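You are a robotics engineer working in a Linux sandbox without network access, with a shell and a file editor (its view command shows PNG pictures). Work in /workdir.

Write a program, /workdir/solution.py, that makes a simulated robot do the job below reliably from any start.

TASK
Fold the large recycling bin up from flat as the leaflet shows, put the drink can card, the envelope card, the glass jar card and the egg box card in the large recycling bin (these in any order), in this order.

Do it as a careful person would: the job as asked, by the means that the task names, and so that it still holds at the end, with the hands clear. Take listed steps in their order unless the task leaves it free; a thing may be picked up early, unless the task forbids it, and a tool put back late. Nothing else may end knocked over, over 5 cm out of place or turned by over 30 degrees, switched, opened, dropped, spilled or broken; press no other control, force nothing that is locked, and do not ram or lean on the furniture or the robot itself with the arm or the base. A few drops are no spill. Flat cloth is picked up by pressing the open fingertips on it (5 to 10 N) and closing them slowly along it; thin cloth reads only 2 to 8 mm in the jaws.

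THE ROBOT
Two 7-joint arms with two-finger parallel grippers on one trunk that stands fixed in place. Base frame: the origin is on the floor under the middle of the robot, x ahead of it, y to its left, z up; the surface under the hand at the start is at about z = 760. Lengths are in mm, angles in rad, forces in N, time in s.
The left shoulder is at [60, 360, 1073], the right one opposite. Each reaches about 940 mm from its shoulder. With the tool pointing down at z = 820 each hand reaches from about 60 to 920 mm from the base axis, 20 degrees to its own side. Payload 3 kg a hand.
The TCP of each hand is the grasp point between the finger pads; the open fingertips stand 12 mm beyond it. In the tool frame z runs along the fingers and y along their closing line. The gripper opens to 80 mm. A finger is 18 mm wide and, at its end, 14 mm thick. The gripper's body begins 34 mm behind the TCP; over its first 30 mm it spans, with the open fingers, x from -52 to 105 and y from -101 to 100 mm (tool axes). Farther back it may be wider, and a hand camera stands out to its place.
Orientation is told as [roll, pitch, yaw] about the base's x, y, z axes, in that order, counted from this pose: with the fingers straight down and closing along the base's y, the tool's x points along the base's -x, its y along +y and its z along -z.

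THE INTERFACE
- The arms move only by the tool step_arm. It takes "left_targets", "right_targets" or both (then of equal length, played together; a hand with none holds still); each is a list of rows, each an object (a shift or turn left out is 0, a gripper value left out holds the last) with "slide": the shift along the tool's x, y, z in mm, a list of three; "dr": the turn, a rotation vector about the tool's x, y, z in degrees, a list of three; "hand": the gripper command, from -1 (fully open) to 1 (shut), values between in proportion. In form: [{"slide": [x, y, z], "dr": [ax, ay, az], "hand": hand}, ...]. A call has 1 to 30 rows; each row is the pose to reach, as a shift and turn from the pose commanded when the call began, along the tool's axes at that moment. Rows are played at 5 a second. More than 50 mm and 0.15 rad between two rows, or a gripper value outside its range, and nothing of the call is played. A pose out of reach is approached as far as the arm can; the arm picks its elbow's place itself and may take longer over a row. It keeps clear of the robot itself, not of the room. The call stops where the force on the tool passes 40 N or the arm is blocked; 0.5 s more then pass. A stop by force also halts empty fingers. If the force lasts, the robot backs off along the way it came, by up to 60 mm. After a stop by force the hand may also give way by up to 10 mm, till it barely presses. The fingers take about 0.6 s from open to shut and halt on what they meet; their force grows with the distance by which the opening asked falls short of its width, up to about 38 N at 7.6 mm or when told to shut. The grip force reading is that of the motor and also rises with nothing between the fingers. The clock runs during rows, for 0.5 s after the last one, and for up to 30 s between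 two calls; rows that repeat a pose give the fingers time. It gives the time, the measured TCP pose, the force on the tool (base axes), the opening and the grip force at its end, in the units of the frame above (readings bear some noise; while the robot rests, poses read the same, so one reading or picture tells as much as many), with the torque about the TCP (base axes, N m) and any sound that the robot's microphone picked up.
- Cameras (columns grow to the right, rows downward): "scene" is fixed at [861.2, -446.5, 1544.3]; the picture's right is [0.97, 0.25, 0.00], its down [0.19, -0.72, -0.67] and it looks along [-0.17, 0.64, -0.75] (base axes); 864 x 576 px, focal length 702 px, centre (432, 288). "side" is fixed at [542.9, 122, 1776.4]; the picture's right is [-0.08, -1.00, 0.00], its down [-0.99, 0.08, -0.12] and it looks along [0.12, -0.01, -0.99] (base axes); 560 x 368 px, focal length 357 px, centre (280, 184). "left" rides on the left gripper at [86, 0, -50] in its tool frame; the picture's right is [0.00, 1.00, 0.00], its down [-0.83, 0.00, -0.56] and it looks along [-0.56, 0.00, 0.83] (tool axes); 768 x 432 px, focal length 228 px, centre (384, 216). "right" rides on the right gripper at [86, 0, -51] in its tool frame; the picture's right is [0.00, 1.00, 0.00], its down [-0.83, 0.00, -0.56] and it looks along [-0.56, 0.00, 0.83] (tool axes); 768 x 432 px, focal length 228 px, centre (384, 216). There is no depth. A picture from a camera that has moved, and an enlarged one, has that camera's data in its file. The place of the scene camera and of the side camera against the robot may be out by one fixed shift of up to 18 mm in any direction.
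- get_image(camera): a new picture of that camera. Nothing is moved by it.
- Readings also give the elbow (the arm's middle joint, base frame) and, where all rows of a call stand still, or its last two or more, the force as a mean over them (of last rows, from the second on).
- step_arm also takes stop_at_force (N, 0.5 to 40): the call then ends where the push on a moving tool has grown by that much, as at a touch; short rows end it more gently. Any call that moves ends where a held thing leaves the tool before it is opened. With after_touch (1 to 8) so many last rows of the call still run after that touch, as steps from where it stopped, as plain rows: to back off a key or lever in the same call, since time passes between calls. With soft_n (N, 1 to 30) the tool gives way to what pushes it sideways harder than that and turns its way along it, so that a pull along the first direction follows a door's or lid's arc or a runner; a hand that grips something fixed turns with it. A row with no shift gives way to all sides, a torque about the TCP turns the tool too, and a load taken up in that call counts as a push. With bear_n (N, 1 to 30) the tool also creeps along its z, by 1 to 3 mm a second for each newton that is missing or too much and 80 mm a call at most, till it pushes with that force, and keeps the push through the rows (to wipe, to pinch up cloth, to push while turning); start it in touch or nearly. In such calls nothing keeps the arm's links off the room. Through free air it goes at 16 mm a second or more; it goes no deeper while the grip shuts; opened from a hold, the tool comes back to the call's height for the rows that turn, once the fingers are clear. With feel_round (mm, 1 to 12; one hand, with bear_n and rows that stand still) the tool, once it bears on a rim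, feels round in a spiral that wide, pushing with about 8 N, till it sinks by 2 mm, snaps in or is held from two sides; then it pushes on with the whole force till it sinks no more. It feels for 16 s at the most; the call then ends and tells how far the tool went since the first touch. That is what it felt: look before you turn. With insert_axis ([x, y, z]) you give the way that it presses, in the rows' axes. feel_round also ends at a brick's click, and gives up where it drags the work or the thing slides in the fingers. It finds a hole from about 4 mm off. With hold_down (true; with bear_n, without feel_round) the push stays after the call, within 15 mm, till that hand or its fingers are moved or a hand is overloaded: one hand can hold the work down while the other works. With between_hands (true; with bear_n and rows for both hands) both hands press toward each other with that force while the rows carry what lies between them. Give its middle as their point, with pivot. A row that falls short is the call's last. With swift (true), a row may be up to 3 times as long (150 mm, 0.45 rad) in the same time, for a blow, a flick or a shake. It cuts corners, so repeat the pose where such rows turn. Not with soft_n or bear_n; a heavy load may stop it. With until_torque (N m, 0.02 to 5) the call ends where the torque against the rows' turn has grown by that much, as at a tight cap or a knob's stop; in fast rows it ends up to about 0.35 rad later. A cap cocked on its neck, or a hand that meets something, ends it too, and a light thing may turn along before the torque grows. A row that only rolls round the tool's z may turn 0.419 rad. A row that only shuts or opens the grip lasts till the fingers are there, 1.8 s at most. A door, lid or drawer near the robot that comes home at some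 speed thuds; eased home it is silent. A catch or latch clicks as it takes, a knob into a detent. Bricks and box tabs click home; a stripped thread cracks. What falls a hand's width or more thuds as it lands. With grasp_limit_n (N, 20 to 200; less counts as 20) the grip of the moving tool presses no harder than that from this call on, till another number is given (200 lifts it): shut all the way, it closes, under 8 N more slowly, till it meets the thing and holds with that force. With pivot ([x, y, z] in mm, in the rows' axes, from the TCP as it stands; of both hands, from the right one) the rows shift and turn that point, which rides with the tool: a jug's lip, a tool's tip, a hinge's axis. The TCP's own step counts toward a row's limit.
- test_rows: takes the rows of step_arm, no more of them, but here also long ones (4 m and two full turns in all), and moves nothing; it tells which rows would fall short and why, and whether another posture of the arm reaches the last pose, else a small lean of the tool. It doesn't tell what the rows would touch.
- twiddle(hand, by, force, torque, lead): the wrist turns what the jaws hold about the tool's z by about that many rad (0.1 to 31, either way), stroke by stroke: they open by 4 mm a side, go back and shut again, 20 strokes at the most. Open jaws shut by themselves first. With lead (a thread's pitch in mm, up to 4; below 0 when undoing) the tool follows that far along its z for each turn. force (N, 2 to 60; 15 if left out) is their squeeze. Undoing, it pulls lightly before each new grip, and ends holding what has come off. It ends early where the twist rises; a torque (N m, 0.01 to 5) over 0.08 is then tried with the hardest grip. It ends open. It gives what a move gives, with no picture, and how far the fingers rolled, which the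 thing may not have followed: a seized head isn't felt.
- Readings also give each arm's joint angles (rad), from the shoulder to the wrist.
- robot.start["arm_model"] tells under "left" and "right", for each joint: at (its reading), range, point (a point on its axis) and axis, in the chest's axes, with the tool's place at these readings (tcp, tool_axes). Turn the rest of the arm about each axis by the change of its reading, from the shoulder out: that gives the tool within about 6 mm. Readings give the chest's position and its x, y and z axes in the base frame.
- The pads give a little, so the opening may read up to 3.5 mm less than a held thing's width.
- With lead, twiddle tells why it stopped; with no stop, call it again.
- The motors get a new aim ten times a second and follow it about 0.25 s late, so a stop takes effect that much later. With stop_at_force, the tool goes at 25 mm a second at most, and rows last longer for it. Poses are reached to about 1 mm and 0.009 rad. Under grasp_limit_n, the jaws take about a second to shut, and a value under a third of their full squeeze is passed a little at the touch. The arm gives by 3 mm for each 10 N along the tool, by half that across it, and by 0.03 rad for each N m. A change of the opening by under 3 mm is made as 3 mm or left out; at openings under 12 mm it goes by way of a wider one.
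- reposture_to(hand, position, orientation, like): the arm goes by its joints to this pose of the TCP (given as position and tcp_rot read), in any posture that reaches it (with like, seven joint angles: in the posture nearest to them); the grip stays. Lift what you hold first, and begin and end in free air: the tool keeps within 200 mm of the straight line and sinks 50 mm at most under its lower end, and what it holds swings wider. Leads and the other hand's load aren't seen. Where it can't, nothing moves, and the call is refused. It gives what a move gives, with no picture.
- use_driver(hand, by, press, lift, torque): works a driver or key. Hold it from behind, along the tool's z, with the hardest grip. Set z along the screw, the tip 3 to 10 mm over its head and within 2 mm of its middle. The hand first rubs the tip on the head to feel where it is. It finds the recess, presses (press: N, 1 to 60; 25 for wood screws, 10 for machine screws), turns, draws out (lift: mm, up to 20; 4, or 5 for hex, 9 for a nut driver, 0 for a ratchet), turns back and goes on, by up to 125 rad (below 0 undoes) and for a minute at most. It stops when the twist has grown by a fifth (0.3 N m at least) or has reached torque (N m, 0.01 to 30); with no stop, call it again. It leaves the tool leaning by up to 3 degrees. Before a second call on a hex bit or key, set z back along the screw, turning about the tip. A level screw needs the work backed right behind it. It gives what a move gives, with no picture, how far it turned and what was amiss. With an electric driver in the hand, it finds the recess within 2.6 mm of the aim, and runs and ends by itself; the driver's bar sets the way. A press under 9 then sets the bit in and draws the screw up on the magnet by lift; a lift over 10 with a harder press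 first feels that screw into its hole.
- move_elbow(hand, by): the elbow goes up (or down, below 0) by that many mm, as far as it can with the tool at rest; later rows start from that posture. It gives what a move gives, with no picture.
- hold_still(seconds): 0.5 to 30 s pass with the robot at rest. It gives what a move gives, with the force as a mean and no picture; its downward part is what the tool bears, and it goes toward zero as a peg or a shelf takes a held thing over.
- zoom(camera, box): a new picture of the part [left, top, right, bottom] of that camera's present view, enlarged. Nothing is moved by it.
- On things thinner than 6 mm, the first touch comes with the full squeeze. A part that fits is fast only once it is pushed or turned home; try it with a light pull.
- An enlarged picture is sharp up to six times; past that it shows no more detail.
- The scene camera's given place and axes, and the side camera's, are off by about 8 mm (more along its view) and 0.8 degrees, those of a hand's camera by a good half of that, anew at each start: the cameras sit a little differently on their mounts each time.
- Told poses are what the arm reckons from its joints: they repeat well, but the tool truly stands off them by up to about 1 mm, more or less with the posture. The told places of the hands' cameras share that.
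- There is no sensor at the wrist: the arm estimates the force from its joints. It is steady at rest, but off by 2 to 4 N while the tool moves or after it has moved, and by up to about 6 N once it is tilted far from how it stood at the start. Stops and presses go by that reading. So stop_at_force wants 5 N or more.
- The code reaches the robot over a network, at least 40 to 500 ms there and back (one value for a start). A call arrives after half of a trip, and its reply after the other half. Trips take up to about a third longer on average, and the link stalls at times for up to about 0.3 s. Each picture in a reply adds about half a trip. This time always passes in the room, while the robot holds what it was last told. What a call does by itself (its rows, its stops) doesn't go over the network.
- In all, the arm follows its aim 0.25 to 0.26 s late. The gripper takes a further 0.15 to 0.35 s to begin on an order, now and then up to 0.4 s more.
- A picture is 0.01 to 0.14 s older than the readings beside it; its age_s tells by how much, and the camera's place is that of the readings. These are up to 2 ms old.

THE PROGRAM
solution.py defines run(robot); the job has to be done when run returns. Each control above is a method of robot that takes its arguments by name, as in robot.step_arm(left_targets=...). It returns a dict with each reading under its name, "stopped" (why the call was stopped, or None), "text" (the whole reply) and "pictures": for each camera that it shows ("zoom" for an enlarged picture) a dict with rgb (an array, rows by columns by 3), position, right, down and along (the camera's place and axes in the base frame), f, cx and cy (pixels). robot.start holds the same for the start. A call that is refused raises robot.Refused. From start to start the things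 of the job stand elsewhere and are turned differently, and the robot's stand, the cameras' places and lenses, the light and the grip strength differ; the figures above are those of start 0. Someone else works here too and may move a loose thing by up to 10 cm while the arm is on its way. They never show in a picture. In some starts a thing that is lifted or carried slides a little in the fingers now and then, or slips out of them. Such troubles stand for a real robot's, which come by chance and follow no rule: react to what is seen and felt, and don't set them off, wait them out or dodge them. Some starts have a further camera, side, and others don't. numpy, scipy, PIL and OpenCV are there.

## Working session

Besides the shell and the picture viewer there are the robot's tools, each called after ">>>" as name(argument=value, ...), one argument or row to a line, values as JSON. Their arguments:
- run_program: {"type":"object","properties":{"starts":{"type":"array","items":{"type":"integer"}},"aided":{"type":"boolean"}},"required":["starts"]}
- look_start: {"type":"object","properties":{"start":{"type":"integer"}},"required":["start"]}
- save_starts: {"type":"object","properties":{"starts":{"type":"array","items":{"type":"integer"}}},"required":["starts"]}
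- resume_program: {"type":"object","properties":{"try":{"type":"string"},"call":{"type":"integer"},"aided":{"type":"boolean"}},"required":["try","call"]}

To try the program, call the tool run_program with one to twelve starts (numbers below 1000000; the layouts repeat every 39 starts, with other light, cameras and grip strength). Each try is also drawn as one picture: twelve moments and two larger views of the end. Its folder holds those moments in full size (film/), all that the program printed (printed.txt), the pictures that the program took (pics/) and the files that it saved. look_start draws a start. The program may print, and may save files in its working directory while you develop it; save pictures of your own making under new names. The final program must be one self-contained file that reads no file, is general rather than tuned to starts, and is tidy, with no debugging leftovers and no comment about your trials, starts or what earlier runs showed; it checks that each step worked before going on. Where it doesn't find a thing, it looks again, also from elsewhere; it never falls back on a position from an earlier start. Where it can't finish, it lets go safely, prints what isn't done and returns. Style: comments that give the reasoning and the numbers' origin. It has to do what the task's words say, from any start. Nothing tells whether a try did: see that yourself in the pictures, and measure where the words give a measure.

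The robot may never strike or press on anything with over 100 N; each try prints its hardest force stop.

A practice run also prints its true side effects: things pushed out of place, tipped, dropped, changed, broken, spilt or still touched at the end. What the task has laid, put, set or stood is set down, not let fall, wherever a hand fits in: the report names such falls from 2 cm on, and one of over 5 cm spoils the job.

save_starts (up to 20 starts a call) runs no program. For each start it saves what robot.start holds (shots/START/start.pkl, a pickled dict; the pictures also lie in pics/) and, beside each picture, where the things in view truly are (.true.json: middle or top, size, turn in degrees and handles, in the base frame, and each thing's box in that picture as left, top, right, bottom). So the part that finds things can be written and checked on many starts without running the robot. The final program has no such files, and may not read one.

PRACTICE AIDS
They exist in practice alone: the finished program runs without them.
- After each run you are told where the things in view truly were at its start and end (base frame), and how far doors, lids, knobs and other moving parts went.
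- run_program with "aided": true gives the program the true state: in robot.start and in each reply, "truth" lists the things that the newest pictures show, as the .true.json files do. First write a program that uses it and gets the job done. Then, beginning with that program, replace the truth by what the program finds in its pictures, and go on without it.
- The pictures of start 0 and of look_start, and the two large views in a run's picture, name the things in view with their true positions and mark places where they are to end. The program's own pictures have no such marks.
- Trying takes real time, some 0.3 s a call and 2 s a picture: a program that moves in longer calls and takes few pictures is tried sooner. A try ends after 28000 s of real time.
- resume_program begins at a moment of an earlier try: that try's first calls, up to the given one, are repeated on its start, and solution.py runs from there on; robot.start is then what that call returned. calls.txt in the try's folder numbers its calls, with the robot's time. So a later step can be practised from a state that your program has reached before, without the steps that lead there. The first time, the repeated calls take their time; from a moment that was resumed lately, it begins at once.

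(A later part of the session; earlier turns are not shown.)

```bash
cd /workdir; ls; ls dev; cat dev/lib.py
```

```text
dev
pics
runs
shots
solution.py
start0
e1.py
e10.py
e11.py
e12.py
e13.py
e14.py
e15.py
e16.py
e17.py
e18.py
e19.py
e2.py
e20.py
e21.py
e22.py
e23.py
e3.py
e4.py
e5.py
e6.py
e7.py
e8.py
e9.py
geom.py
last.sh
lay.json
lay.py
leaf.png
left0.png
left1.png
left2.png
lib.py
mk.sh
right0.png
right1.png
right2.png
scene0.png
scene1.png
scene2.png
sheet.py
side0.png
side1.png
side2.png
summ.py
t.png
top0.png
top1.png
topdown.py
zs.py
import numpy as np, math, json
from scipy.spatial.transform import Rotation as Rot
np.set_printoptions(precision=1,suppress=True,linewidth=200)
R0=np.diag([-1.,1,-1])
Z=np.array([0,0,1.])
def rv(axis,deg): 
    a=np.array(axis,float); return Rot.from_rotvec(a/np.linalg.norm(a)*math.radians(deg)).as_matrix()
def down(yaw): return rv(Z,yaw)@R0
class Rig:
    def __init__(s,robot):
        s.robot=robot; s.r=robot.start; s.truth={}; s.pics={}
        s.note(robot.start)
    def note(s,r):
        if 'left_position' in r: s.r=r
        s.pics.update(r.get('pictures') or {})
        for k in r:
            if k.split('_')[0].split()[0] not in ('left','right','chest','clock','stopped','text','truth','pictures','arm','taken') and 'times' not in k: print('  KEY',k,r[k])
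        for l in r['text'].split('\n'):
            if 'click' in l or 'sound' in l or 'thud' in l or 'heard' in l: print('  SOUND',l[:200])
        for t in r.get('truth') or []:
            s.truth[t['name'].replace('large recycling bin ','')+('_goal' if 'top' in t else '')]=t
        return r
    def pose(s,h):
        return np.array(s.r[h+'_position'],float), Rot.from_euler('xyz',s.r[h+'_tcp_rot']).as_matrix()@R0
    def force(s,h): return np.array(s.r[h+'_force'])
    def rows(s,h,poses):
        p0,Q=s.pose(h); out=[]
        for w in poses:
            p,R=w[0],w[1]
            d={'slide':[float(x) for x in Q.T@(p-p0)],'dr':[float(x) for x in np.degrees(Rot.from_matrix(Q.T@R).as_rotvec())]}
            if len(w)>2 and w[2] is not None: d['hand']=float(np.clip(1-w[2]/40,-1,1))
            out.append(d)
        return out
    def play(s,left=None,right=None,**kw):
        n=max(len(left or []),len(right or [])); i=0
        while i<n:
            a={}
            for h,w in (('left',left),('right',right)):
                if w:
                    w=list(w)+[w[-1]]*(n-len(w))
                    a[h+'_targets']=s.rows(h,w[i:i+30])
            r=s.note(s.robot.step_arm(**a,**kw))
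            if r['stopped']:
                if 'as much as was asked' not in r['stopped']: print('STOPPED',r['stopped'][:90])
                if 'held thing left' in r['stopped']:
                    i+=int(r['stopped'].split()[3])-1; continue
                break
            i+=30
        return r
    def split(s,h,R):
        ax=np.cross(-Z,R[:,2]); n=np.linalg.norm(ax); t=ax/n*math.atan2(n,-R[2,2]) if n>1e-9 else ax*0
        x=-(Rot.from_rotvec(-t).as_matrix()@R)[:,0]; mid=-1.1 if h=='left' else 1.1
        return np.append(t,(math.atan2(x[1],x[0])-mid+math.pi)%(2*math.pi)-math.pi+mid)
    def line(s,h,ways,mm=40,rad=0.14,start=None):
        p,R=start or s.pose(h); out=[]
        for w in ways:
            q=np.array(w[0],float); Q=R if w[1] is None else w[1]; g=w[2] if len(w)>2 else None
            a,b=s.split(h,R),s.split(h,Q)
            n=max(1,math.ceil(max(np.linalg.norm(q-p)/mm,np.linalg.norm(b-a)/rad)))
            for k in range(1,n+1):
                c=a+(b-a)*k/n
                out.append((p+(q-p)*k/n,Rot.from_rotvec(c[:3]).as_matrix()@down(math.degrees(c[3])),g))
            p,R=q,Q
        return out
    def go(s,h,p,R=None,g=None,mm=40,rad=0.12,**kw):
        return s.play(**{h:s.line(h,[(p,R,g)],mm,rad)},**kw)
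    def show(s,tag=''):
        print(tag,'t=%.1f'%s.r['clock'],*['%s p=%s F=%s w=%.1f'%(h[0],s.pose(h)[0],s.force(h),s.r[h+'_width']) for h in('left','right')])
    def angles(s,cams=('side',)):
        if cams: s.truth={k:v for k,v in s.truth.items() if 'now' not in v}
        for c in cams: s.note(s.robot.get_image(camera=c))
        b=s.truth.get('large recycling bin',{})
        print('   bin',b.get('centre'),b.get('yaw'),b.get('tilt'),' '.join('%s=%.0f'%(''.join(w[0] for w in k.split()),v['now']) for k,v in sorted(s.truth.items()) if 'now' in v))
    def zoom_at(s,cam,p,size):
        if cam not in s.pics: s.note(s.robot.get_image(camera=cam))
        c=s.pics[cam]
        d=np.array(p)-c['position']; z=d@c['along']; u=c['cx']+c['f']*(d@c['right'])/z; v=c['cy']+c['f']*(d@c['down'])/z
        w=c['f']*size/z/2; H,W=c['rgb'].shape[:2]; hh=w*H/W
        box=[int(max(0,u-w)),int(max(0,v-hh)),int(min(W,u+w)),int(min(H,v+hh))]
        return s.note(s.robot.zoom(camera=cam,box=box))
def frame(y,z):
    y=np.array(y,float); z=np.array(z,float); return np.column_stack([np.cross(y,z),y,z])
class Bin:
    def __init__(s,c,yaw):
        s.c=np.array([c[0],c[1],760.]); s.R=rv(Z,yaw); s.u=s.R[:,0]; s.v=s.R[:,1]
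    def at(s,u,v,z=0): return s.c+s.R@np.array([u,v,z],float)
    def loc(s,p): return s.R.T@(p-s.c)
def getbin(g,cams=('scene',)):
    g.angles(cams)
    b=g.truth['large recycling bin']
    return Bin(b['centre'],b['yaw'])
def arc(p,R,piv,ax,degs,w=None):
    return [(piv+rv(ax,a)@(p-piv),rv(ax,a)@R,w) for a in degs]
def steps(a0,a1,d):
    return np.linspace(a0,a1,max(1,math.ceil(abs(a1-a0)/d))+1)[1:]
def drag(g,h,B,to,yaw,N=6):
    R=frame(B.u,-Z)
    if R[1,1]<0: R=frame(-B.u,-Z)
    g.go(h,B.at(0,0,60),R,80)
    g.go(h,B.at(0,0,17),R,80)
    p,Q=g.pose(h)
    g.play(**{h:[(p,R,80)]*3},bear_n=N)
    p,Q=g.pose(h)
    dy=(yaw-math.degrees(math.atan2(B.u[1],B.u[0]))+90)%180-90
    g.play(**{h:g.line(h,[(np.array([to[0],to[1],p[2]]),rv(Z,dy)@R)],mm=10,rad=0.05)},bear_n=N); g.show('dragged')
    p,Q=g.pose(h); g.go(h,p+Z*80)
    B=getbin(g)
    if B.v[0]>0: B=Bin(B.c,np.degrees(np.arctan2(-B.u[1],-B.u[0])))
    return B
def wallpose(hinge,n,a,r,off=0,flip=1):
    """tool along a wall raised by a degrees, TCP r from the hinge"""
    a=math.radians(a); d=n*math.cos(a)+Z*math.sin(a); o=n*math.sin(a)-Z*math.cos(a)
    return hinge+d*r+o*off, frame(o*flip,-d)
def tool(cam,lean=None,deg=0):
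    """fingers down, camera toward `cam`; the top of the hand leans by deg toward `lean`"""
    x=np.array(cam,float); R=np.column_stack([x,np.cross(-Z,x),-Z])
    return R if not deg else rv(np.cross(Z,lean),deg)@R
def tcp_for(point,R,local): return point-R@np.array(local,float)
def hold(g,B,u,w,N=20,tilt=15):
    R=tool(-B.u,-B.u,tilt); p=tcp_for(B.at(u,0,2),R,(0,0,12))
    g.play(right=g.line('right',[(p+Z*70,R,w),(p+Z*5,R,w)]))
    g.play(right=[(p+Z*5,R,w)]*6,bear_n=N,hold_down=True,insert_axis=[float(x) for x in R.T@-Z]); g.show('hold')
def touch(g,h,depth=12):
    p,R=g.pose(h); g.play(**{h:g.line(h,[(p-Z*depth,R)],mm=1.5)},stop_at_force=6); return g.pose(h)[0]


cos=lambda d: math.cos(math.radians(d))
sin=lambda d: math.sin(math.radians(d))
def ramp(x,a,b): return min(1,max(0,(x-a)/(b-a)))
def wall(g,B,s,u=-10,top=162):
    n=B.v*s; H=B.at(u,51*s,1)
    R=tool(B.u,-n,2); lead=np.array([0,-14*np.sign(R[:,1]@n),12])
    P=lambda d,z: (tcp_for(H+n*d+Z*z,R,lead),R,0)
    g.play(left=g.line('left',[P(64,90),P(64,3)]))
    p=touch(g,'left'); z0=(p+R@lead)[2]-761+0.2; g.show('touch %.2f'%z0)
    def A(t):
        if t<=90: return P((53-1*ramp(t,0,45))*cos(t),z0+52*sin(t)-8*ramp(t,50,80))
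        return P(44*cos(t)+sin(t),44*sin(t)-cos(t))
    g.play(left=g.line('left',[A(0)],mm=3)+[A(0)]+[A(t) for t in (2,4,7,10,14,18)]+[A(t) for t in steps(18,top,8)]); g.show('top'); g.angles(['scene'])
    g.play(left=[A(t) for t in steps(top,80,15)]+[P(25,45),P(25,90)]); g.angles(['scene'])

def ear(g,B,s,top=144,zt=22,rc=35):
    n=B.v*s; H=B.at(73.4,s*53,zt+12)
    R0_=tool(-B.u*s)
    def A(b,w,up=0,out=0):
        return (H+(B.u*cos(b)-n*sin(b))*rc+Z*up+n*out,rv(Z,-s*b)@R0_,w)
    g.play(left=g.line('left',[A(0,40,60,5),A(0,40,0,5)]))
    g.play(left=[A(0,5)]*3); g.show('fork')
    t0=0
    for t1 in (90,top):
        g.play(left=[A(t,5) for t in steps(t0,t1,8.4)]); t0=t1; g.show('ear %d'%t1)
    g.play(left=[A(t,5) for t in steps(top,80,8.4)]+[A(80,25)]*2+[A(80,25,30),A(80,25,60)])

def endwall(g,B,v=24,w=40,dbg=True):
    n=B.u; O=B.at(75.8,v,1)
    R=tool(B.v,-n,2); sg=np.sign(R[:,1]@n); lead=np.array([0,-sg*(w/2+14),12])
    P=lambda d,z: (tcp_for(O+n*d+Z*z,R,lead),R,w)
    def look(tag):
        if dbg: g.show(tag); g.zoom_at('scene',B.at(70,0,40),300); g.angles([])
    g.play(left=g.line('left',[P(125,100),P(125,3)]))
    p=touch(g,'left'); z0=(p+R@lead)[2]-761+0.2; g.show('touch %.2f'%z0)
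    def A(t): return P(59.3+(55-ramp(t,0,45))*cos(t),z0+53*sin(t)-8*ramp(t,50,80))
    def C(a,c,r=43):
        return P(56.9*cos(a)+4.8*cos(a+c/2)+r*cos(a+c)+sin(a+c),56.9*sin(a)+4.8*sin(a+c/2)+r*sin(a+c)-cos(a+c))
    g.play(left=g.line('left',[A(0)],mm=3)+[A(0)]+[A(t) for t in (2,4,7,10,14,18)]+[A(t) for t in steps(18,80,8)]); look('inner 80')
    def path(k): return [C(a,np.interp(a,(0,20,45,75,90),(80,76,75,80,90))) for a in k]
    g.play(left=path(steps(0,50,6))); look('a50')
    g.play(left=path(steps(50,75,5))); look('a75')
    g.play(left=path(steps(75,90,4))); look('a90')
    V=tool(B.v)
    Q=lambda ui,uo,z: (B.at((ui+uo)/2,v,z+12),V,uo-ui)
    g.play(left=g.line('left',[Q(45,81,52),Q(47,79,44)],mm=5)); look('z44')
    g.play(left=g.line('left',[Q(47,79,22)],mm=5)); look('z22')
    g.play(left=[Q(ui,78,22) for ui in (52,57,62,66)]); look('w12')
    g.play(left=[(B.at(73.4,v,34),V,0)]*3); look('shut'); print(g.r['text'][-600:])
    g.play(left=[(B.at(73.4,v,34),V,30)]*3+g.line('left',[(B.at(73.4,v,110),V,30)])); look('open')
def gripwall(g,B,u=-58,tilt=20):
    R=tool(-B.u,-B.u,tilt)
    p,Q=g.pose('right')
    g.play(right=g.line('right',[(np.append(p[:2],865),Q,50),(B.at(u,57,105),R,50),(B.at(u,57,45),R,50)]))
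    g.play(right=[(B.at(u,54,45),R,25),(B.at(u,51.5,45),R,0),(B.at(u,51.5,45),R,0)]); g.show('gripwall')
    return B.at(u,51.5,45),R

SIDE=['right']
def ends(g,cams=()):
    side=SIDE[0]
    for c in cams: g.note(g.robot.get_image(camera=c))
    b=g.truth.get('large recycling bin',{})
    print('    bin',b.get('centre'),b.get('yaw'),b.get('tilt'),' '.join('%s=%.0f'%(''.join(w[0] for w in k.split()),v['now']) for k,v in sorted(g.truth.items()) if 'now' in v and (side in k or k in('front wall','back wall'))))
    g.truth={}
def pitch(g,B,p,R,top=45,slide=3):
    O=B.at(75.8,0,1)
    W=lambda t:(O+rv(B.v,t)@(p-O)+Z*2*ramp(t,0,10)-B.u*slide*max(0,t-5),rv(B.v,t)@R,0)
    g.play(right=[W(t) for t in steps(0,top,5)]); g.show('pitched'); print(W(top)[0]); g.truth={}; ends(g,['left'])
    g.play(right=[W(t) for t in steps(top,0,5)]+[W(0)]); g.show('back')
def onwall(B,ang,u=-60,tilt=25,r=44,w=0,off=0):
    H=B.at(u,51.5,1); Q=rv(B.u,-(90-ang))
    return H+Q@(Z*r+B.v*off),Q@tool(-B.u,-B.u,tilt),w
def gripwall2(g,B,ang=74,u=-60):
    p,Q=g.pose('right')
    g.play(right=g.line('right',[(np.append(p[:2],865),Q,50),onwall(B,ang,u,r=105,w=40),onwall(B,ang,u,w=40)]))
    g.play(right=[onwall(B,ang,u,w=20)]+[onwall(B,ang,u)]*2); g.show('gripwall')
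    return onwall(B,ang,u)[:2]
def wall2(g,B,s,u=-10,tops=(165,)):
    n=B.v*s; H=B.at(u,51*s,1)
    R=tool(B.u,-n,2); lead=np.array([0,-14*np.sign(R[:,1]@n),12])
    P=lambda d,z: (tcp_for(H+n*d+Z*z,R,lead),R,0)
    g.play(left=g.line('left',[P(64,90),P(64,3)]))
    p=touch(g,'left'); z0=(p+R@lead)[2]-761+0.2; g.show('touch %.2f'%z0)
    def A(t):
        if t<=90: return P((53-1*ramp(t,0,45))*cos(t),z0+52*sin(t)-8*ramp(t,50,80))
        r=44+4*ramp(t,90,140)
        return P(r*cos(t)+sin(t),r*sin(t)-cos(t))
    g.play(left=g.line('left',[A(0)],mm=3)+[A(0)]+[A(t) for t in (2,4,7,10,14,18)]+[A(t) for t in steps(18,138,8)])
    for k,top in enumerate(tops):
        g.play(left=[A(t) for t in steps(70 if k else 138,top,6)]); g.show('top %d'%top); g.angles(['scene'])
        g.play(left=[A(t) for t in steps(top,70,15)]); g.angles(['scene'])
    g.play(left=[P(25,45),P(25,90)])
def wall3(g,B,s,u=-5,top=160,dwell=8):
    n=B.v*s; H=B.at(u,51*s,1)
    R=tool(B.u,-n,2); lead=np.array([0,-14*np.sign(R[:,1]@n),12])
    P=lambda d,z: (tcp_for(H+n*d+Z*z,R,lead),R,0)
    g.play(left=g.line('left',[P(64,90),P(64,3)]))
    p=touch(g,'left'); z0=(p+R@lead)[2]-761+0.2; g.show('touch %.2f'%z0)
    def A(t):
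        if t<=90: return P((53-1*ramp(t,0,45))*cos(t),z0+52*sin(t)-8*ramp(t,50,80))
        r=44+4*ramp(t,90,140)
        return P(r*cos(t)+sin(t),r*sin(t)-cos(t))
    g.play(left=g.line('left',[A(0)],mm=3)+[A(0)]+[A(t) for t in (2,4,7,10,14,18)]+[A(t) for t in steps(18,top,8)]); g.show('top'); g.angles(['scene'])
    g.note(g.robot.hold_still(seconds=dwell))
    g.play(left=[A(t) for t in steps(top,80,15)]+[P(25,45),P(25,90)]); g.angles(['scene'])
def ear2(g,B,s,zt=15,w=32,dbg=True):
    n=B.v*s; R=tool(B.u)
    def A(b,up=0):
        r=38 if b<=90 else 24+8*ramp(b,90,140)
        cu=73.4+r*cos(b)+sin(b); cn=51-r*sin(b)+cos(b)+(14 if b<=90 else 0)
        return (B.at(cu+9,s*(cn+w/2),zt+12+up),R,w)
    def look(tag):
        if dbg: g.show(tag); g.truth={}; g.zoom_at('scene',B.at(70,0,40),300); ends(g,['left'])
    g.play(left=g.line('left',[A(-20,55),A(-20)]))
    g.play(left=[A(b) for b in steps(-20,40,8)]); look('b40')
    g.play(left=[A(b) for b in steps(40,90,10)]); look('b90')
    g.play(left=[A(b) for b in steps(90,150,10)]); look('b150')
    p=B.at(73.4-24,s*50,zt+12)
    g.play(left=[(p,R,0)]*4+[(p,R,w)]*3+[A(b) for b in (140,120,100,85,75)]+[A(75,30),A(75,60)]); look('done')

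def flap(g,B,dbg=True):
    w=80; Rt=117.2
    R=tool(B.v); sg=np.sign(R[:,1]@B.u); lead=np.array([0,-sg*(w/2+14),12])
    P=lambda d,z,v=0: (tcp_for(B.at(75.8+d,v,1+z),R,lead),R,w)
    def look(tag):
        if dbg: g.show(tag); print('   ',[l for l in g.r['text'].split('\n') if 'sound' in l or 'click' in l]); g.truth={}; g.zoom_at('scene',B.at(70,0,50),330); ends(g,['left'])
    g.play(left=g.line('left',[P(Rt+9,90,25),P(Rt+9,5,25)])); look('before')
    def A(t): return P(Rt*cos(t)+sin(t),max(5,Rt*sin(t)-30+14*ramp(t,15,75)),25-25*ramp(t,45,90))
    g.play(left=[A(t) for t in steps(5,50,5)]); look('a50')
    def C(t): return P(-2.4*ramp(t,90,135)+45*cos(t)+sin(t),58+45*sin(t)-cos(t),0)
    g.play(left=[A(t) for t in steps(50,90,6)]+[C(t) for t in steps(90,180,8)]); look('c180')
    Q=lambda ui,uo,z: (B.at((ui+uo)/2,0,z+12),R,uo-ui)
    g.play(left=[Q(42,122,54),Q(42,122,49),Q(42,108,49),Q(42,94,49),Q(42,84,49),Q(42,79,49)]); look('z49')
    g.play(left=[Q(43,79,z) for z in (44,39,34)]+[Q(46,79,28),Q(50,79,22)]); look('z22')
    g.play(left=[Q(ui,78,20) for ui in (54,58,62,66)]); look('w12')
    P=lambda z,w:(B.at(73.4,0,z+12),R,w)
    g.play(left=[P(z,12) for z in (17,14,12,10)]+[P(10,0)]*3); look('shut')
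    g.play(left=[P(10,12)]*3); look('ease')

def turn(g,B):
    R=tool(B.v); p=B.at(73.4,0,30)
    g.play(left=g.line('left',[(p,R,20)])+[(p,R,0)]*3); g.show('pinch')
    q,Q=g.pose('right')
    g.play(right=[(q,Q,40)]*3+g.line('right',[(q+Z*70,Q,40),(q+Z*90-B.u*170,Q,40)]))
    E=B.at(77,0,0); T=rv(B.v,3); p1=E+T@(p-E)+Z*1; R1=T@R
    rows=[(p1,R1,0)]*2+arc(p1,R1,B.c,Z,steps(0,-180,7.5),0)
    pe,Re,_=arc(p,R,B.c,Z,[-180])[0]
    g.play(left=rows+[(pe,Re,0)]*2); g.show('turned')
    g.play(left=[(pe,Re,30)]*3+g.line('left',[(pe+Z*80,Re,30),(B.at(150,0,120),tool(B.u),32)]))
def getbin2(g,cams=('scene',)):
    B=getbin(g,cams)
    return B if B.u[1]>0 else Bin(B.c,np.degrees(np.arctan2(-B.u[1],-B.u[0])))
```

```bash
cd /workdir; cat dev/e20.py; echo ------; cat dev/e21.py; echo ------; cat dev/e23.py; echo -----; cat dev/mk.sh dev/last.sh dev/zs.py dev/topdown.py dev/lay.py
```

```text
def run(robot):
    g=Rig(robot); B=Bin((634,206),89)
    hold(g,B,-152,76,25)
    for s in (1,-1):
        B=getbin(g)
        wall3(g,B,s)
    g.go('left',B.at(160,0,120),tool(B.u))
    B=getbin(g)
    gripwall2(g,B,89); B=getbin(g)
    for s in (-1,1): ear2(g,B,s)
------
def run(robot):
    g=Rig(robot); B=getbin(g)
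    ear(g,B,-1,top=135); B=getbin(g)
    g.go('left',B.at(160,0,120),tool(B.u))
    p,R=gripwall2(g,B,89); B=getbin(g)
    for s in (-1,1): ear2(g,B,s,dbg=False); B=getbin(g,('scene','left'))
    g.go('left',B.at(230,0,150),tool(B.v))
    pitch(g,B,p,R); B=getbin(g)
    flap(g,B)
------
def run(robot):
    g=Rig(robot); B=Bin((637,207),88)
    turn(g,B); B=getbin2(g); SIDE[0]='left'
    p,R=gripwall2(g,B,89.5,-50); B=getbin2(g)
    for s in (-1,1): ear2(g,B,s,dbg=False); B=getbin2(g,('scene','left'))
    g.go('left',B.at(230,0,150),tool(B.v))
    pitch(g,B,p,R,45,4); B=getbin2(g)
    flap(g,B)
    p,R=g.pose('left'); g.play(left=[(p,R,30)]*3+g.line('left',[(p+Z*80,R,30),(p+Z*100+B.u*150,R,30)]))
    q,Q=g.pose('right')
    g.play(right=[(q,Q,40)]*3+g.line('right',[(q+Z*70,Q,40),(q+Z*90-B.u*170,Q,40)]))
    g.zoom_at('scene',B.at(0,0,30),330); g.angles(['side','scene'])
-----
#!/bin/bash
cd /workdir; cat dev/lib.py "$@" > solution.py
#!/bin/bash
cd /workdir; d=$(ls -d runs/* | sort -V | tail -1); echo $d; cut -c1-${1:-260} $d/printed.txt
import sys,glob; sys.path.insert(0,'/workdir/dev')
from sheet import sheet
run=sorted(glob.glob(f'/workdir/runs/{int(sys.argv[1]):03d}_*'))[0]
pat=sys.argv[2] if len(sys.argv)>2 else 'zoom'
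fs=[f for f in sorted(glob.glob(f'{run}/pics/*_{pat}.png')) if '/000_' not in f]
cols=int(sys.argv[3]) if len(sys.argv)>3 else 3
w=int(sys.argv[4]) if len(sys.argv)>4 else 1500//cols
if len(sys.argv)>5: fs=eval('fs['+sys.argv[5]+']')
sheet(fs,cols,w,'/workdir/dev/t.png',[f.split('/')[-1][:3] for f in fs]); print(len(fs))
import pickle,numpy as np,cv2,json,glob
def proj(c,P):
    d=P-c['position']; z=d@c['along']
    return c['cx']+c['f']*(d@c['right'])/z, c['cy']+c['f']*(d@c['down'])/z
def top(c,x0=300,x1=1100,y0=-500,y1=600,s=2,z=761):
    X,Y=np.meshgrid(np.arange(x1,x0,-s),np.arange(y1,y0,-s),indexing='ij')
    u,v=proj(c,np.stack([X,Y,X*0+z],-1))
    return cv2.remap(c['rgb'],u.astype('f4'),v.astype('f4'),cv2.INTER_LINEAR)
if __name__=='__main__':
    T=[]
    for i in range(39):
        s=pickle.load(open(f'shots/{i}/start.pkl','rb'))
        im=top(s['pictures']['side'],s=3).copy()
        for x in range(400,1100,100): cv2.line(im,(0,(1100-x)//3),(10,(1100-x)//3),(255,255,0),1)
        cv2.line(im,(200,250),(200,267),(255,255,0),1)
        cv2.putText(im,str(i),(14,20),0,0.6,(255,0,0),2); T.append(im)
        # edge
        c=s['pictures']['left']; t=top(c,x0=300,x1=700,y0=350,y1=600,s=1,z=760).astype(int)
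        b=((t[...,2]-t[...,0])>35).mean(1); k=np.nonzero(b>0.4)[0]
        print(i,700-k.max() if len(k) else None,end='; ')
    T.append(T[0]*0)
    for k in range(2):
        cv2.imwrite(f'dev/top{k}.png',np.vstack([np.hstack(T[20*k+5*r:20*k+5*r+5]) for r in range(4)])[...,::-1])
import pickle,json,glob,numpy as np,sys
sys.path.insert(0,'/workdir/dev')
from topdown import top
def things(i):
    th={}
    for f in glob.glob(f'/workdir/shots/{i}/pics/*.true.json'):
        for t in json.load(open(f))['things']:
            th[t['name']+('_goal' if 'top' in t else '')]=t
    return th
if __name__=='__main__':
  out=[]
  for i in range(39):
    s=pickle.load(open(f'shots/{i}/start.pkl','rb')); th=things(i)
    c=s['pictures']['left']; t=top(c,x0=300,x1=700,y0=350,y1=600,s=1,z=760).astype(int)
    b=((t[...,2]-t[...,0])>35).mean(1); k=np.nonzero(b>0.4)[0]; e=700-k.max() if len(k) else 0
    b=th['large recycling bin']; h=th.get('card holder')
    if h is None:
        cs=[t for k,t in th.items() if k.endswith(' card')]; h={'centre':list(np.mean([t['centre'] for t in cs],0).round()),'yaw':cs[0]['yaw']}
    a=np.radians(h['yaw']); ym=h['centre'][1]+95*abs(np.sin(a))+50*abs(np.cos(a))
    print(i,'edge',e,'bin',b['centre'][:2],b['yaw'],'holder',h['centre'][:2],h['yaw'],'ymax %.0f'%ym, 'reachR %.0f'%np.hypot(e+130-60,ym+240+360))
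    out.append((int(e),ym))
  json.dump(out,open('dev/lay.json','w'))
```

>>> resume_program(
  try="038_start17",
  call=75,
  aided=true,
)

```text
start 17: the program ran to its end; ended at 216 s after 57 calls; force stops 0; side effects: none; picture: runs/039_start17/film.png
truly, at the start (base frame, mm): large recycling bin middle [634.0, 206.0, 761.0], turned 89.0 degrees; drink can card middle [639.0, -148.0, 786.0], turned -113.0 degrees; large recycling bin top [630.0, 206.0, 762.0], turned 89.0 degrees; envelope card middle [603.0, -233.0, 786.0], turned -113.0 degrees; glass jar card middle [681.0, -191.0, 786.0], turned -113.0 degrees; egg box card middle [645.0, -276.0, 786.0], turned -113.0 degrees; large recycling bin back wall middle [554.0, 208.0, 761.0], turned to -0.0 degrees (shut 90.0, open 0.0); large recycling bin left back ear middle [554.0, 113.0, 761.0], turned to 0.0 degrees (shut 90.0, open 0.0); large recycling bin left outer wall middle [631.0, 102.0, 761.0], turned to 0.0 degrees (shut 90.0, open 0.0); large recycling bin left wall top middle [631.0, 71.0, 761.0], turned to -0.0 degrees (shut 90.0, open 0.0); large recycling bin front wall middle [714.0, 204.0, 761.0], turned to -0.0 degrees (shut 90.0, open 0.0); large recycling bin right back ear middle [559.0, 304.0, 761.0], turned to -0.0 degrees (shut 90.0, open 0.0); large recycling bin left front ear middle [709.0, 109.0, 761.0], turned to -0.0 degrees (shut 90.0, open 0.0); large recycling bin right outer wall middle [637.0, 311.0, 761.0], turned to 0.0 degrees (shut 90.0, open 0.0); large recycling bin left inner wall middle [630.0, 41.0, 761.0], turned to -0.0 degrees (shut 90.0, open 0.0); glue tube card middle [663.0, -234.0, 786.0], turned -113.0 degrees
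truly, at the end (base frame, mm): large recycling bin middle [635.0, 206.0, 761.0], turned -92.0 degrees; drink can card middle [639.0, -148.0, 786.0], turned -113.0 degrees; large recycling bin top [639.0, 206.0, 762.0], turned -92.0 degrees; envelope card middle [603.0, -233.0, 786.0], turned -113.0 degrees; glass jar card middle [681.0, -191.0, 786.0], turned -113.0 degrees; egg box card middle [645.0, -276.0, 786.0], turned -113.0 degrees; large recycling bin left wall top middle [638.0, 280.0, 818.0], turned to 94.7 degrees (shut 90.0, open 0.0); large recycling bin left outer wall middle [638.0, 282.0, 790.0], turned to 89.5 degrees (shut 90.0, open 0.0); large recycling bin right wall top middle [633.0, 132.0, 818.0], turned to 93.6 degrees (shut 90.0, open 0.0); large recycling bin left inner wall middle [638.0, 277.0, 790.0], turned to 84.6 degrees (shut 90.0, open 0.0); large recycling bin left front ear middle [609.0, 280.0, 788.0], turned to 89.4 degrees (shut 90.0, open 0.0); large recycling bin left back ear middle [667.0, 279.0, 788.0], turned to 89.4 degrees (shut 90.0, open 0.0); large recycling bin right outer wall middle [633.0, 130.0, 790.0], turned to 89.5 degrees (shut 90.0, open 0.0); large recycling bin right inner wall middle [633.0, 135.0, 790.0], turned to 85.6 degrees (shut 90.0, open 0.0); large recycling bin right back ear middle [662.0, 131.0, 788.0], turned to 89.4 degrees (shut 90.0, open 0.0); teddy card middle [786.0, 511.0, 762.0], turned -92.0 degrees
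truly, parts that move: large recycling bin back wall turns from 90 (shut) to 0 (open) degrees: -0 at the start, -0 to 90.6 on the way, 90 at the end; large recycling bin left back ear turns from 90 (shut) to 0 (open) degrees: 0 at the start, -12.3 to 149.7 on the way, 89.4 at the end; large recycling bin left outer wall turns from 90 (shut) to 0 (open) degrees: 0 at the start, 0 to 90.3 on the way, 89.5 at the end; large recycling bin left wall top turns from 90 (shut) to 0 (open) degrees: -0 at the start, -0.6 to 102.3 on the way, 94.7 at the end; large recycling bin front wall turns from 90 (shut) to 0 (open) degrees: -0 at the start, -0 to 89.9 on the way, 89.8 at the end; large recycling bin right back ear turns from 90 (shut) to 0 (open) degrees: -0 at the start, -0 to 89.5 on the way, 89.4 at the end; large recycling bin left front ear turns from 90 (shut) to 0 (open) degrees: -0 at the start, -12.3 to 150.7 on the way, 89.4 at the end; large recycling bin right outer wall turns from 90 (shut) to 0 (open) degrees: 0 at the start, 0 to 90 on the way, 89.5 at the end
1 rbe=89 rfe=89 riw=86 row=90 rwt=94
   bin [636.0, 206.0, 761.0] -92.0 0 bw=90 fw=90 lbe=88 low=0 lwt=-1 rbe=89 rfe=89 riw=86 row=90 rwt=94
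   bin [637.0, 206.0, 761.0] -92.0 0 bw=90 fw=90 lbe=88 lfe=88 low=0 lwt=-1 rbe=89 rfe=89 riw=86 row=90 rwt=94
pitched t=182.3 l p=[645.7 436.  909.1] F=[ 0.  -1.4 -0.8] w=31.8 r p=[580.   68.  881.1] F=[ 0.3 -1.3  1.9] w=1.5
[580.2  66.6 882.4]
    bin [631.0, 70.0, 815.0] -92.0 45 bw=90 fw=90 lbe=88 lfe=88 low=45 lwt=1
back t=185.1 l p=[645.8 436.  909.2] F=[-0.3 -1.4 -0.7] w=31.8 r p=[582.8 159.2 805.5] F=[-0.8 -0.6  0. ] w=1.5
   bin [635.0, 207.0, 761.0] -92.0 0 bw=90 fw=90 lbe=88 lfe=88 liw=1 lwt=1 rfe=89 riw=86 row=90 rwt=94
before t=187.0 l p=[619.4 463.8 777.7] F=[ 0.6 -1.2  0. ] w=79.9 r p=[582.8 158.9 805.5] F=[-0.2  0.1 -1.2] w=1.5
    []
    bin [635.0, 207.0, 761.0] -92.0 0 bw=90 fw=90 lfe=88 liw=1 lwt=1
a50 t=189.9 l p=[619.9 414.4 842.1] F=[-2.1  0.5  0.9] w=79.9 r p=[583.  158.3 805.4] F=[ 0.8 -1.4  0. ] w=1.5
    []
    bin [636.0, 206.0, 761.0] -92.0 0 bw=90 fw=90 lfe=88 liw=8 lwt=8
c180 t=194.9 l p=[637.6 289.  831.3] F=[-0.2 -1.3  1.6] w=79.9 r p=[582.8 158.7 805.4] F=[-0.2 -0.8  0.4] w=1.5
    []
    bin [636.0, 206.0, 761.0] -92.0 0 fw=90 lbe=90 lfe=90 liw=11 low=90 lwt=81
z49 t=197.2 l p=[637.2 267.  821.1] F=[-0.4 -0.7  0.8] w=37.0 r p=[582.7 158.4 805.4] F=[-0.9 -0.9 -0.3] w=1.5
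    []
    bin [635.0, 206.0, 761.0] -92.0 0 fw=90 lbe=89 lfe=89 liw=9 low=90 lwt=99
z22 t=199.8 l p=[637.6 271.5 793.6] F=[ 0.8 -1.2  1.9] w=29.2 r p=[582.7 158.8 805.3] F=[-1.1  0.3  0.2] w=1.5
    []
    bin [635.0, 207.0, 761.0] -92.0 0 fw=90 lbe=90 lfe=90 liw=48 low=90 lwt=102
STOPPED stopped in row 4 (left hand): the held thing left the tool; the commanded pose is now the 
w12 t=203.1 l p=[637.9 279.1 792.3] F=[ 0.4 -1.4 -1. ] w=12.6 r p=[583.  158.3 805.5] F=[-0.2  1.2  0.3] w=1.5
    []
    bin [635.0, 206.0, 761.0] -92.0 0 fw=90 lbe=89 lfe=89 liw=98 low=89 lwt=77
shut t=206.0 l p=[638.6 280.3 786.4] F=[-1.7 -2.   9.4] w=5.9 r p=[583.  158.6 805.7] F=[ 1.   2.6 -0.4] w=1.5
    []
    bin [636.0, 206.0, 761.0] -92.0 0 fw=90 lbe=90 lfe=90 liw=107 low=90 lwt=73
  KEY heard click
  SOUND heard: click
ease t=208.4 l p=[638.2 279.9 784.6] F=[-1.2 -2.9 15.3] w=12.2 r p=[582.9 158.6 805.8] F=[ 1.   2.7 -0.5] w=1.5
    ['heard: click']
    bin [636.0, 206.0, 761.0] -92.0 0 fw=90 lbe=89 lfe=89 liw=85 low=90 lwt=95
   bin [635.0, 206.0, 761.0] -92.0 0 lbe=89 lfe=89 liw=85 low=90 lwt=95 rbe=89 rfe=89 riw=86 row=90 rwt=94
```

View /workdir/runs/039_start17/film.png

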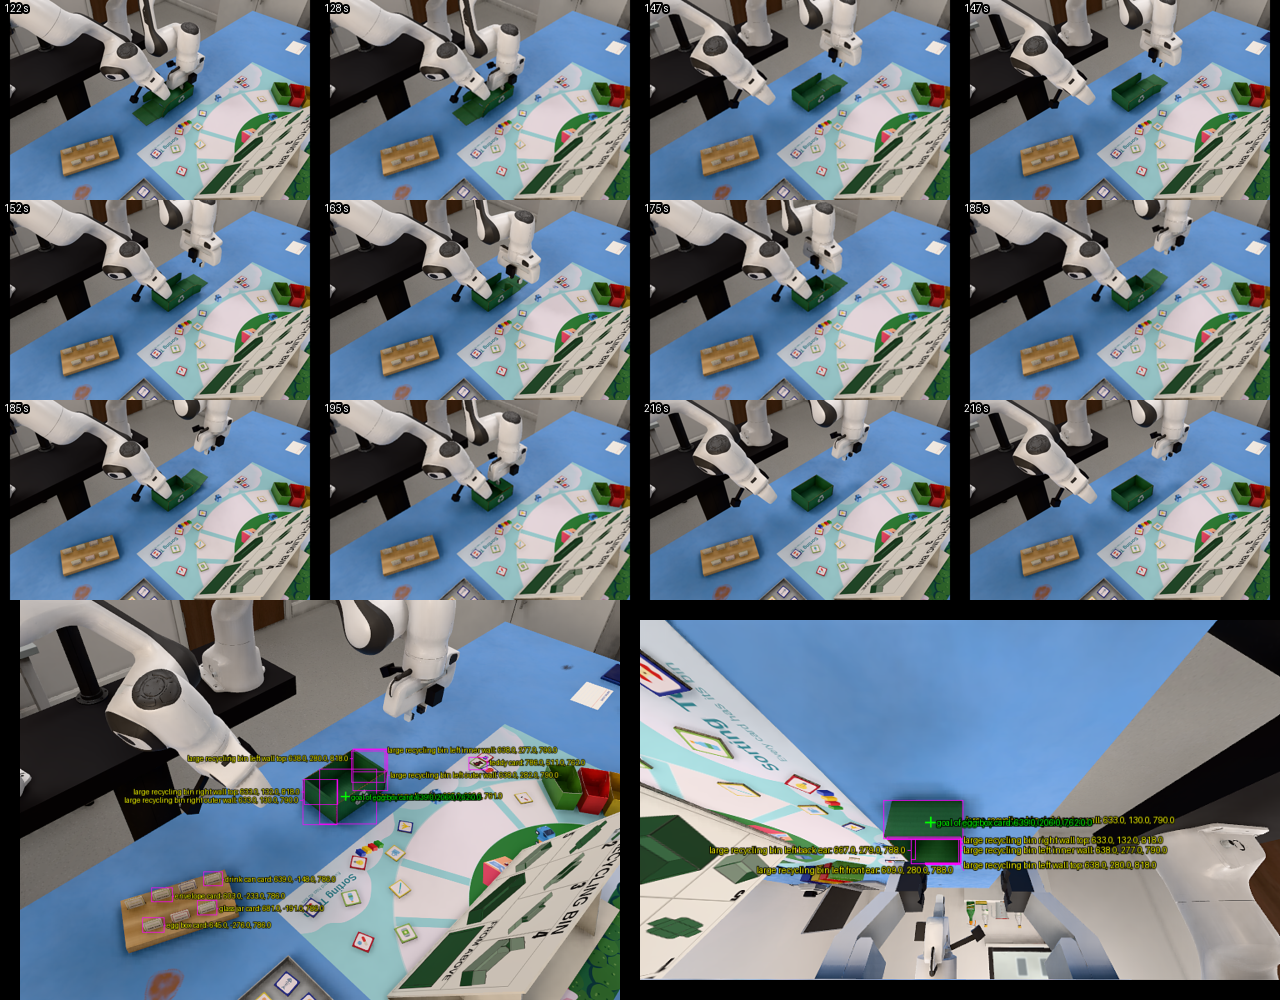

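```bash
cd /workdir; dev/last.sh 220 | head -60; cat runs/039_start17/calls.txt | tail -62 | cut -c1-100
```

```text
runs/039_start17
  KEY heard click
  SOUND heard: click
pinch t=132.6 l p=[639.5 280.7 789.9] F=[-0.6  0.1 -0.2] w=6.3 r p=[583.6 148.7 805.1] F=[-0.2 -0.1 -1.2] w=1.5
turned t=142.7 l p=[634.7 133.5 790.3] F=[ 0.5 -0.5  1. ] w=6.3 r p=[578.1 -20.  895. ] F=[-0.9  0.6 -0.9] w=39.6
   bin [637.0, 207.0, 761.0] -92.0 0 bw=89 fw=88 lbe=-12 lfe=-12 liw=1 low=0 lwt=-1 rfe=89 row=90 rwt=94
gripwall t=151.4 l p=[642.9 357.  879.7] F=[-0.1 -0.7 -0.7] w=33.3 r p=[583.7 158.6 805.5] F=[-0.9 -0.2 -0.4] w=1.5
   bin [637.0, 206.0, 761.0] -92.0 0 bw=89 fw=89 lbe=-12 liw=1 lwt=-1 rbe=89 rfe=89 riw=86 row=90 rwt=94
   bin [636.0, 206.0, 761.0] -92.0 0 bw=90 fw=90 lbe=88 low=0 lwt=-1 rbe=89 rfe=89 riw=86 row=90 rwt=94
   bin [637.0, 206.0, 761.0] -92.0 0 bw=90 fw=90 lbe=88 lfe=88 low=0 lwt=-1 rbe=89 rfe=89 riw=86 row=90 rwt=94
pitched t=182.3 l p=[645.7 436.  909.1] F=[ 0.  -1.4 -0.8] w=31.8 r p=[580.   68.  881.1] F=[ 0.3 -1.3  1.9] w=1.5
[580.2  66.6 882.4]
    bin [631.0, 70.0, 815.0] -92.0 45 bw=90 fw=90 lbe=88 lfe=88 low=45 lwt=1
back t=185.1 l p=[645.8 436.  909.2] F=[-0.3 -1.4 -0.7] w=31.8 r p=[582.8 159.2 805.5] F=[-0.8 -0.6  0. ] w=1.5
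   bin [635.0, 207.0, 761.0] -92.0 0 bw=90 fw=90 lbe=88 lfe=88 liw=1 lwt=1 rfe=89 riw=86 row=90 rwt=94
before t=187.0 l p=[619.4 463.8 777.7] F=[ 0.6 -1.2  0. ] w=79.9 r p=[582.8 158.9 805.5] F=[-0.2  0.1 -1.2] w=1.5
    []
    bin [635.0, 207.0, 761.0] -92.0 0 bw=90 fw=90 lfe=88 liw=1 lwt=1
a50 t=189.9 l p=[619.9 414.4 842.1] F=[-2.1  0.5  0.9] w=79.9 r p=[583.  158.3 805.4] F=[ 0.8 -1.4  0. ] w=1.5
    []
    bin [636.0, 206.0, 761.0] -92.0 0 bw=90 fw=90 lfe=88 liw=8 lwt=8
c180 t=194.9 l p=[637.6 289.  831.3] F=[-0.2 -1.3  1.6] w=79.9 r p=[582.8 158.7 805.4] F=[-0.2 -0.8  0.4] w=1.5
    []
    bin [636.0, 206.0, 761.0] -92.0 0 fw=90 lbe=90 lfe=90 liw=11 low=90 lwt=81
z49 t=197.2 l p=[637.2 267.  821.1] F=[-0.4 -0.7  0.8] w=37.0 r p=[582.7 158.4 805.4] F=[-0.9 -0.9 -0.3] w=1.5
    []
    bin [635.0, 206.0, 761.0] -92.0 0 fw=90 lbe=89 lfe=89 liw=9 low=90 lwt=99
z22 t=199.8 l p=[637.6 271.5 793.6] F=[ 0.8 -1.2  1.9] w=29.2 r p=[582.7 158.8 805.3] F=[-1.1  0.3  0.2] w=1.5
    []
    bin [635.0, 207.0, 761.0] -92.0 0 fw=90 lbe=90 lfe=90 liw=48 low=90 lwt=102
STOPPED stopped in row 4 (left hand): the held thing left the tool; the commanded pose is now the 
w12 t=203.1 l p=[637.9 279.1 792.3] F=[ 0.4 -1.4 -1. ] w=12.6 r p=[583.  158.3 805.5] F=[-0.2  1.2  0.3] w=1.5
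    []
    bin [635.0, 206.0, 761.0] -92.0 0 fw=90 lbe=89 lfe=89 liw=98 low=89 lwt=77
shut t=206.0 l p=[638.6 280.3 786.4] F=[-1.7 -2.   9.4] w=5.9 r p=[583.  158.6 805.7] F=[ 1.   2.6 -0.4] w=1.5
    []
    bin [636.0, 206.0, 761.0] -92.0 0 fw=90 lbe=90 lfe=90 liw=107 low=90 lwt=73
  KEY heard click
  SOUND heard: click
ease t=208.4 l p=[638.2 279.9 784.6] F=[-1.2 -2.9 15.3] w=12.2 r p=[582.9 158.6 805.8] F=[ 1.   2.7 -0.5] w=1.5
    ['heard: click']
    bin [636.0, 206.0, 761.0] -92.0 0 fw=90 lbe=89 lfe=89 liw=85 low=90 lwt=95
   bin [635.0, 206.0, 761.0] -92.0 0 lbe=89 lfe=89 liw=85 low=90 lwt=95 rbe=89 rfe=89 riw=86 row=90 rwt=94
71 126.2 s get_image
72 127.9 s step_arm
73 128.0 s zoom
74 128.3 s get_image
75 130.2 s step_arm
76 132.6 s step_arm
77 136.4 s step_arm
78 142.7 s step_arm
79 146.7 s step_arm
80 146.9 s get_image
81 150.0 s step_arm
82 151.4 s step_arm
83 151.6 s get_image
84 153.3 s step_arm
85 155.5 s step_arm
86 157.2 s step_arm
87 159.0 s step_arm
88 162.9 s step_arm
89 163.0 s get_image
90 163.3 s get_image
91 165.2 s step_arm
92 167.4 s step_arm
93 169.1 s step_arm
94 171.1 s step_arm
95 175.1 s step_arm
96 175.3 s get_image
97 175.6 s get_image
98 179.1 s step_arm
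99 182.3 s step_arm
100 182.4 s get_image
101 185.1 s step_arm
102 185.3 s get_image
103 187.0 s step_arm
104 187.2 s zoom
105 187.4 s get_image
106 189.9 s step_arm
107 190.1 s zoom
108 190.4 s get_image
109 194.9 s step_arm
110 195.0 s zoom
111 195.3 s get_image
112 197.2 s step_arm
113 197.3 s zoom
114 197.6 s get_image
115 199.8 s step_arm
116 200.0 s zoom
117 200.2 s get_image
118 202.3 s step_arm
119 203.1 s step_arm
120 203.3 s zoom
121 203.5 s get_image
122 206.0 s step_arm
123 206.2 s zoom
124 206.4 s get_image
125 208.4 s step_arm
126 208.5 s zoom
127 208.8 s get_image
128 212.0 s step_arm
129 215.4 s step_arm
130 215.5 s zoom
131 215.7 s get_image
132 215.9 s get_image
```

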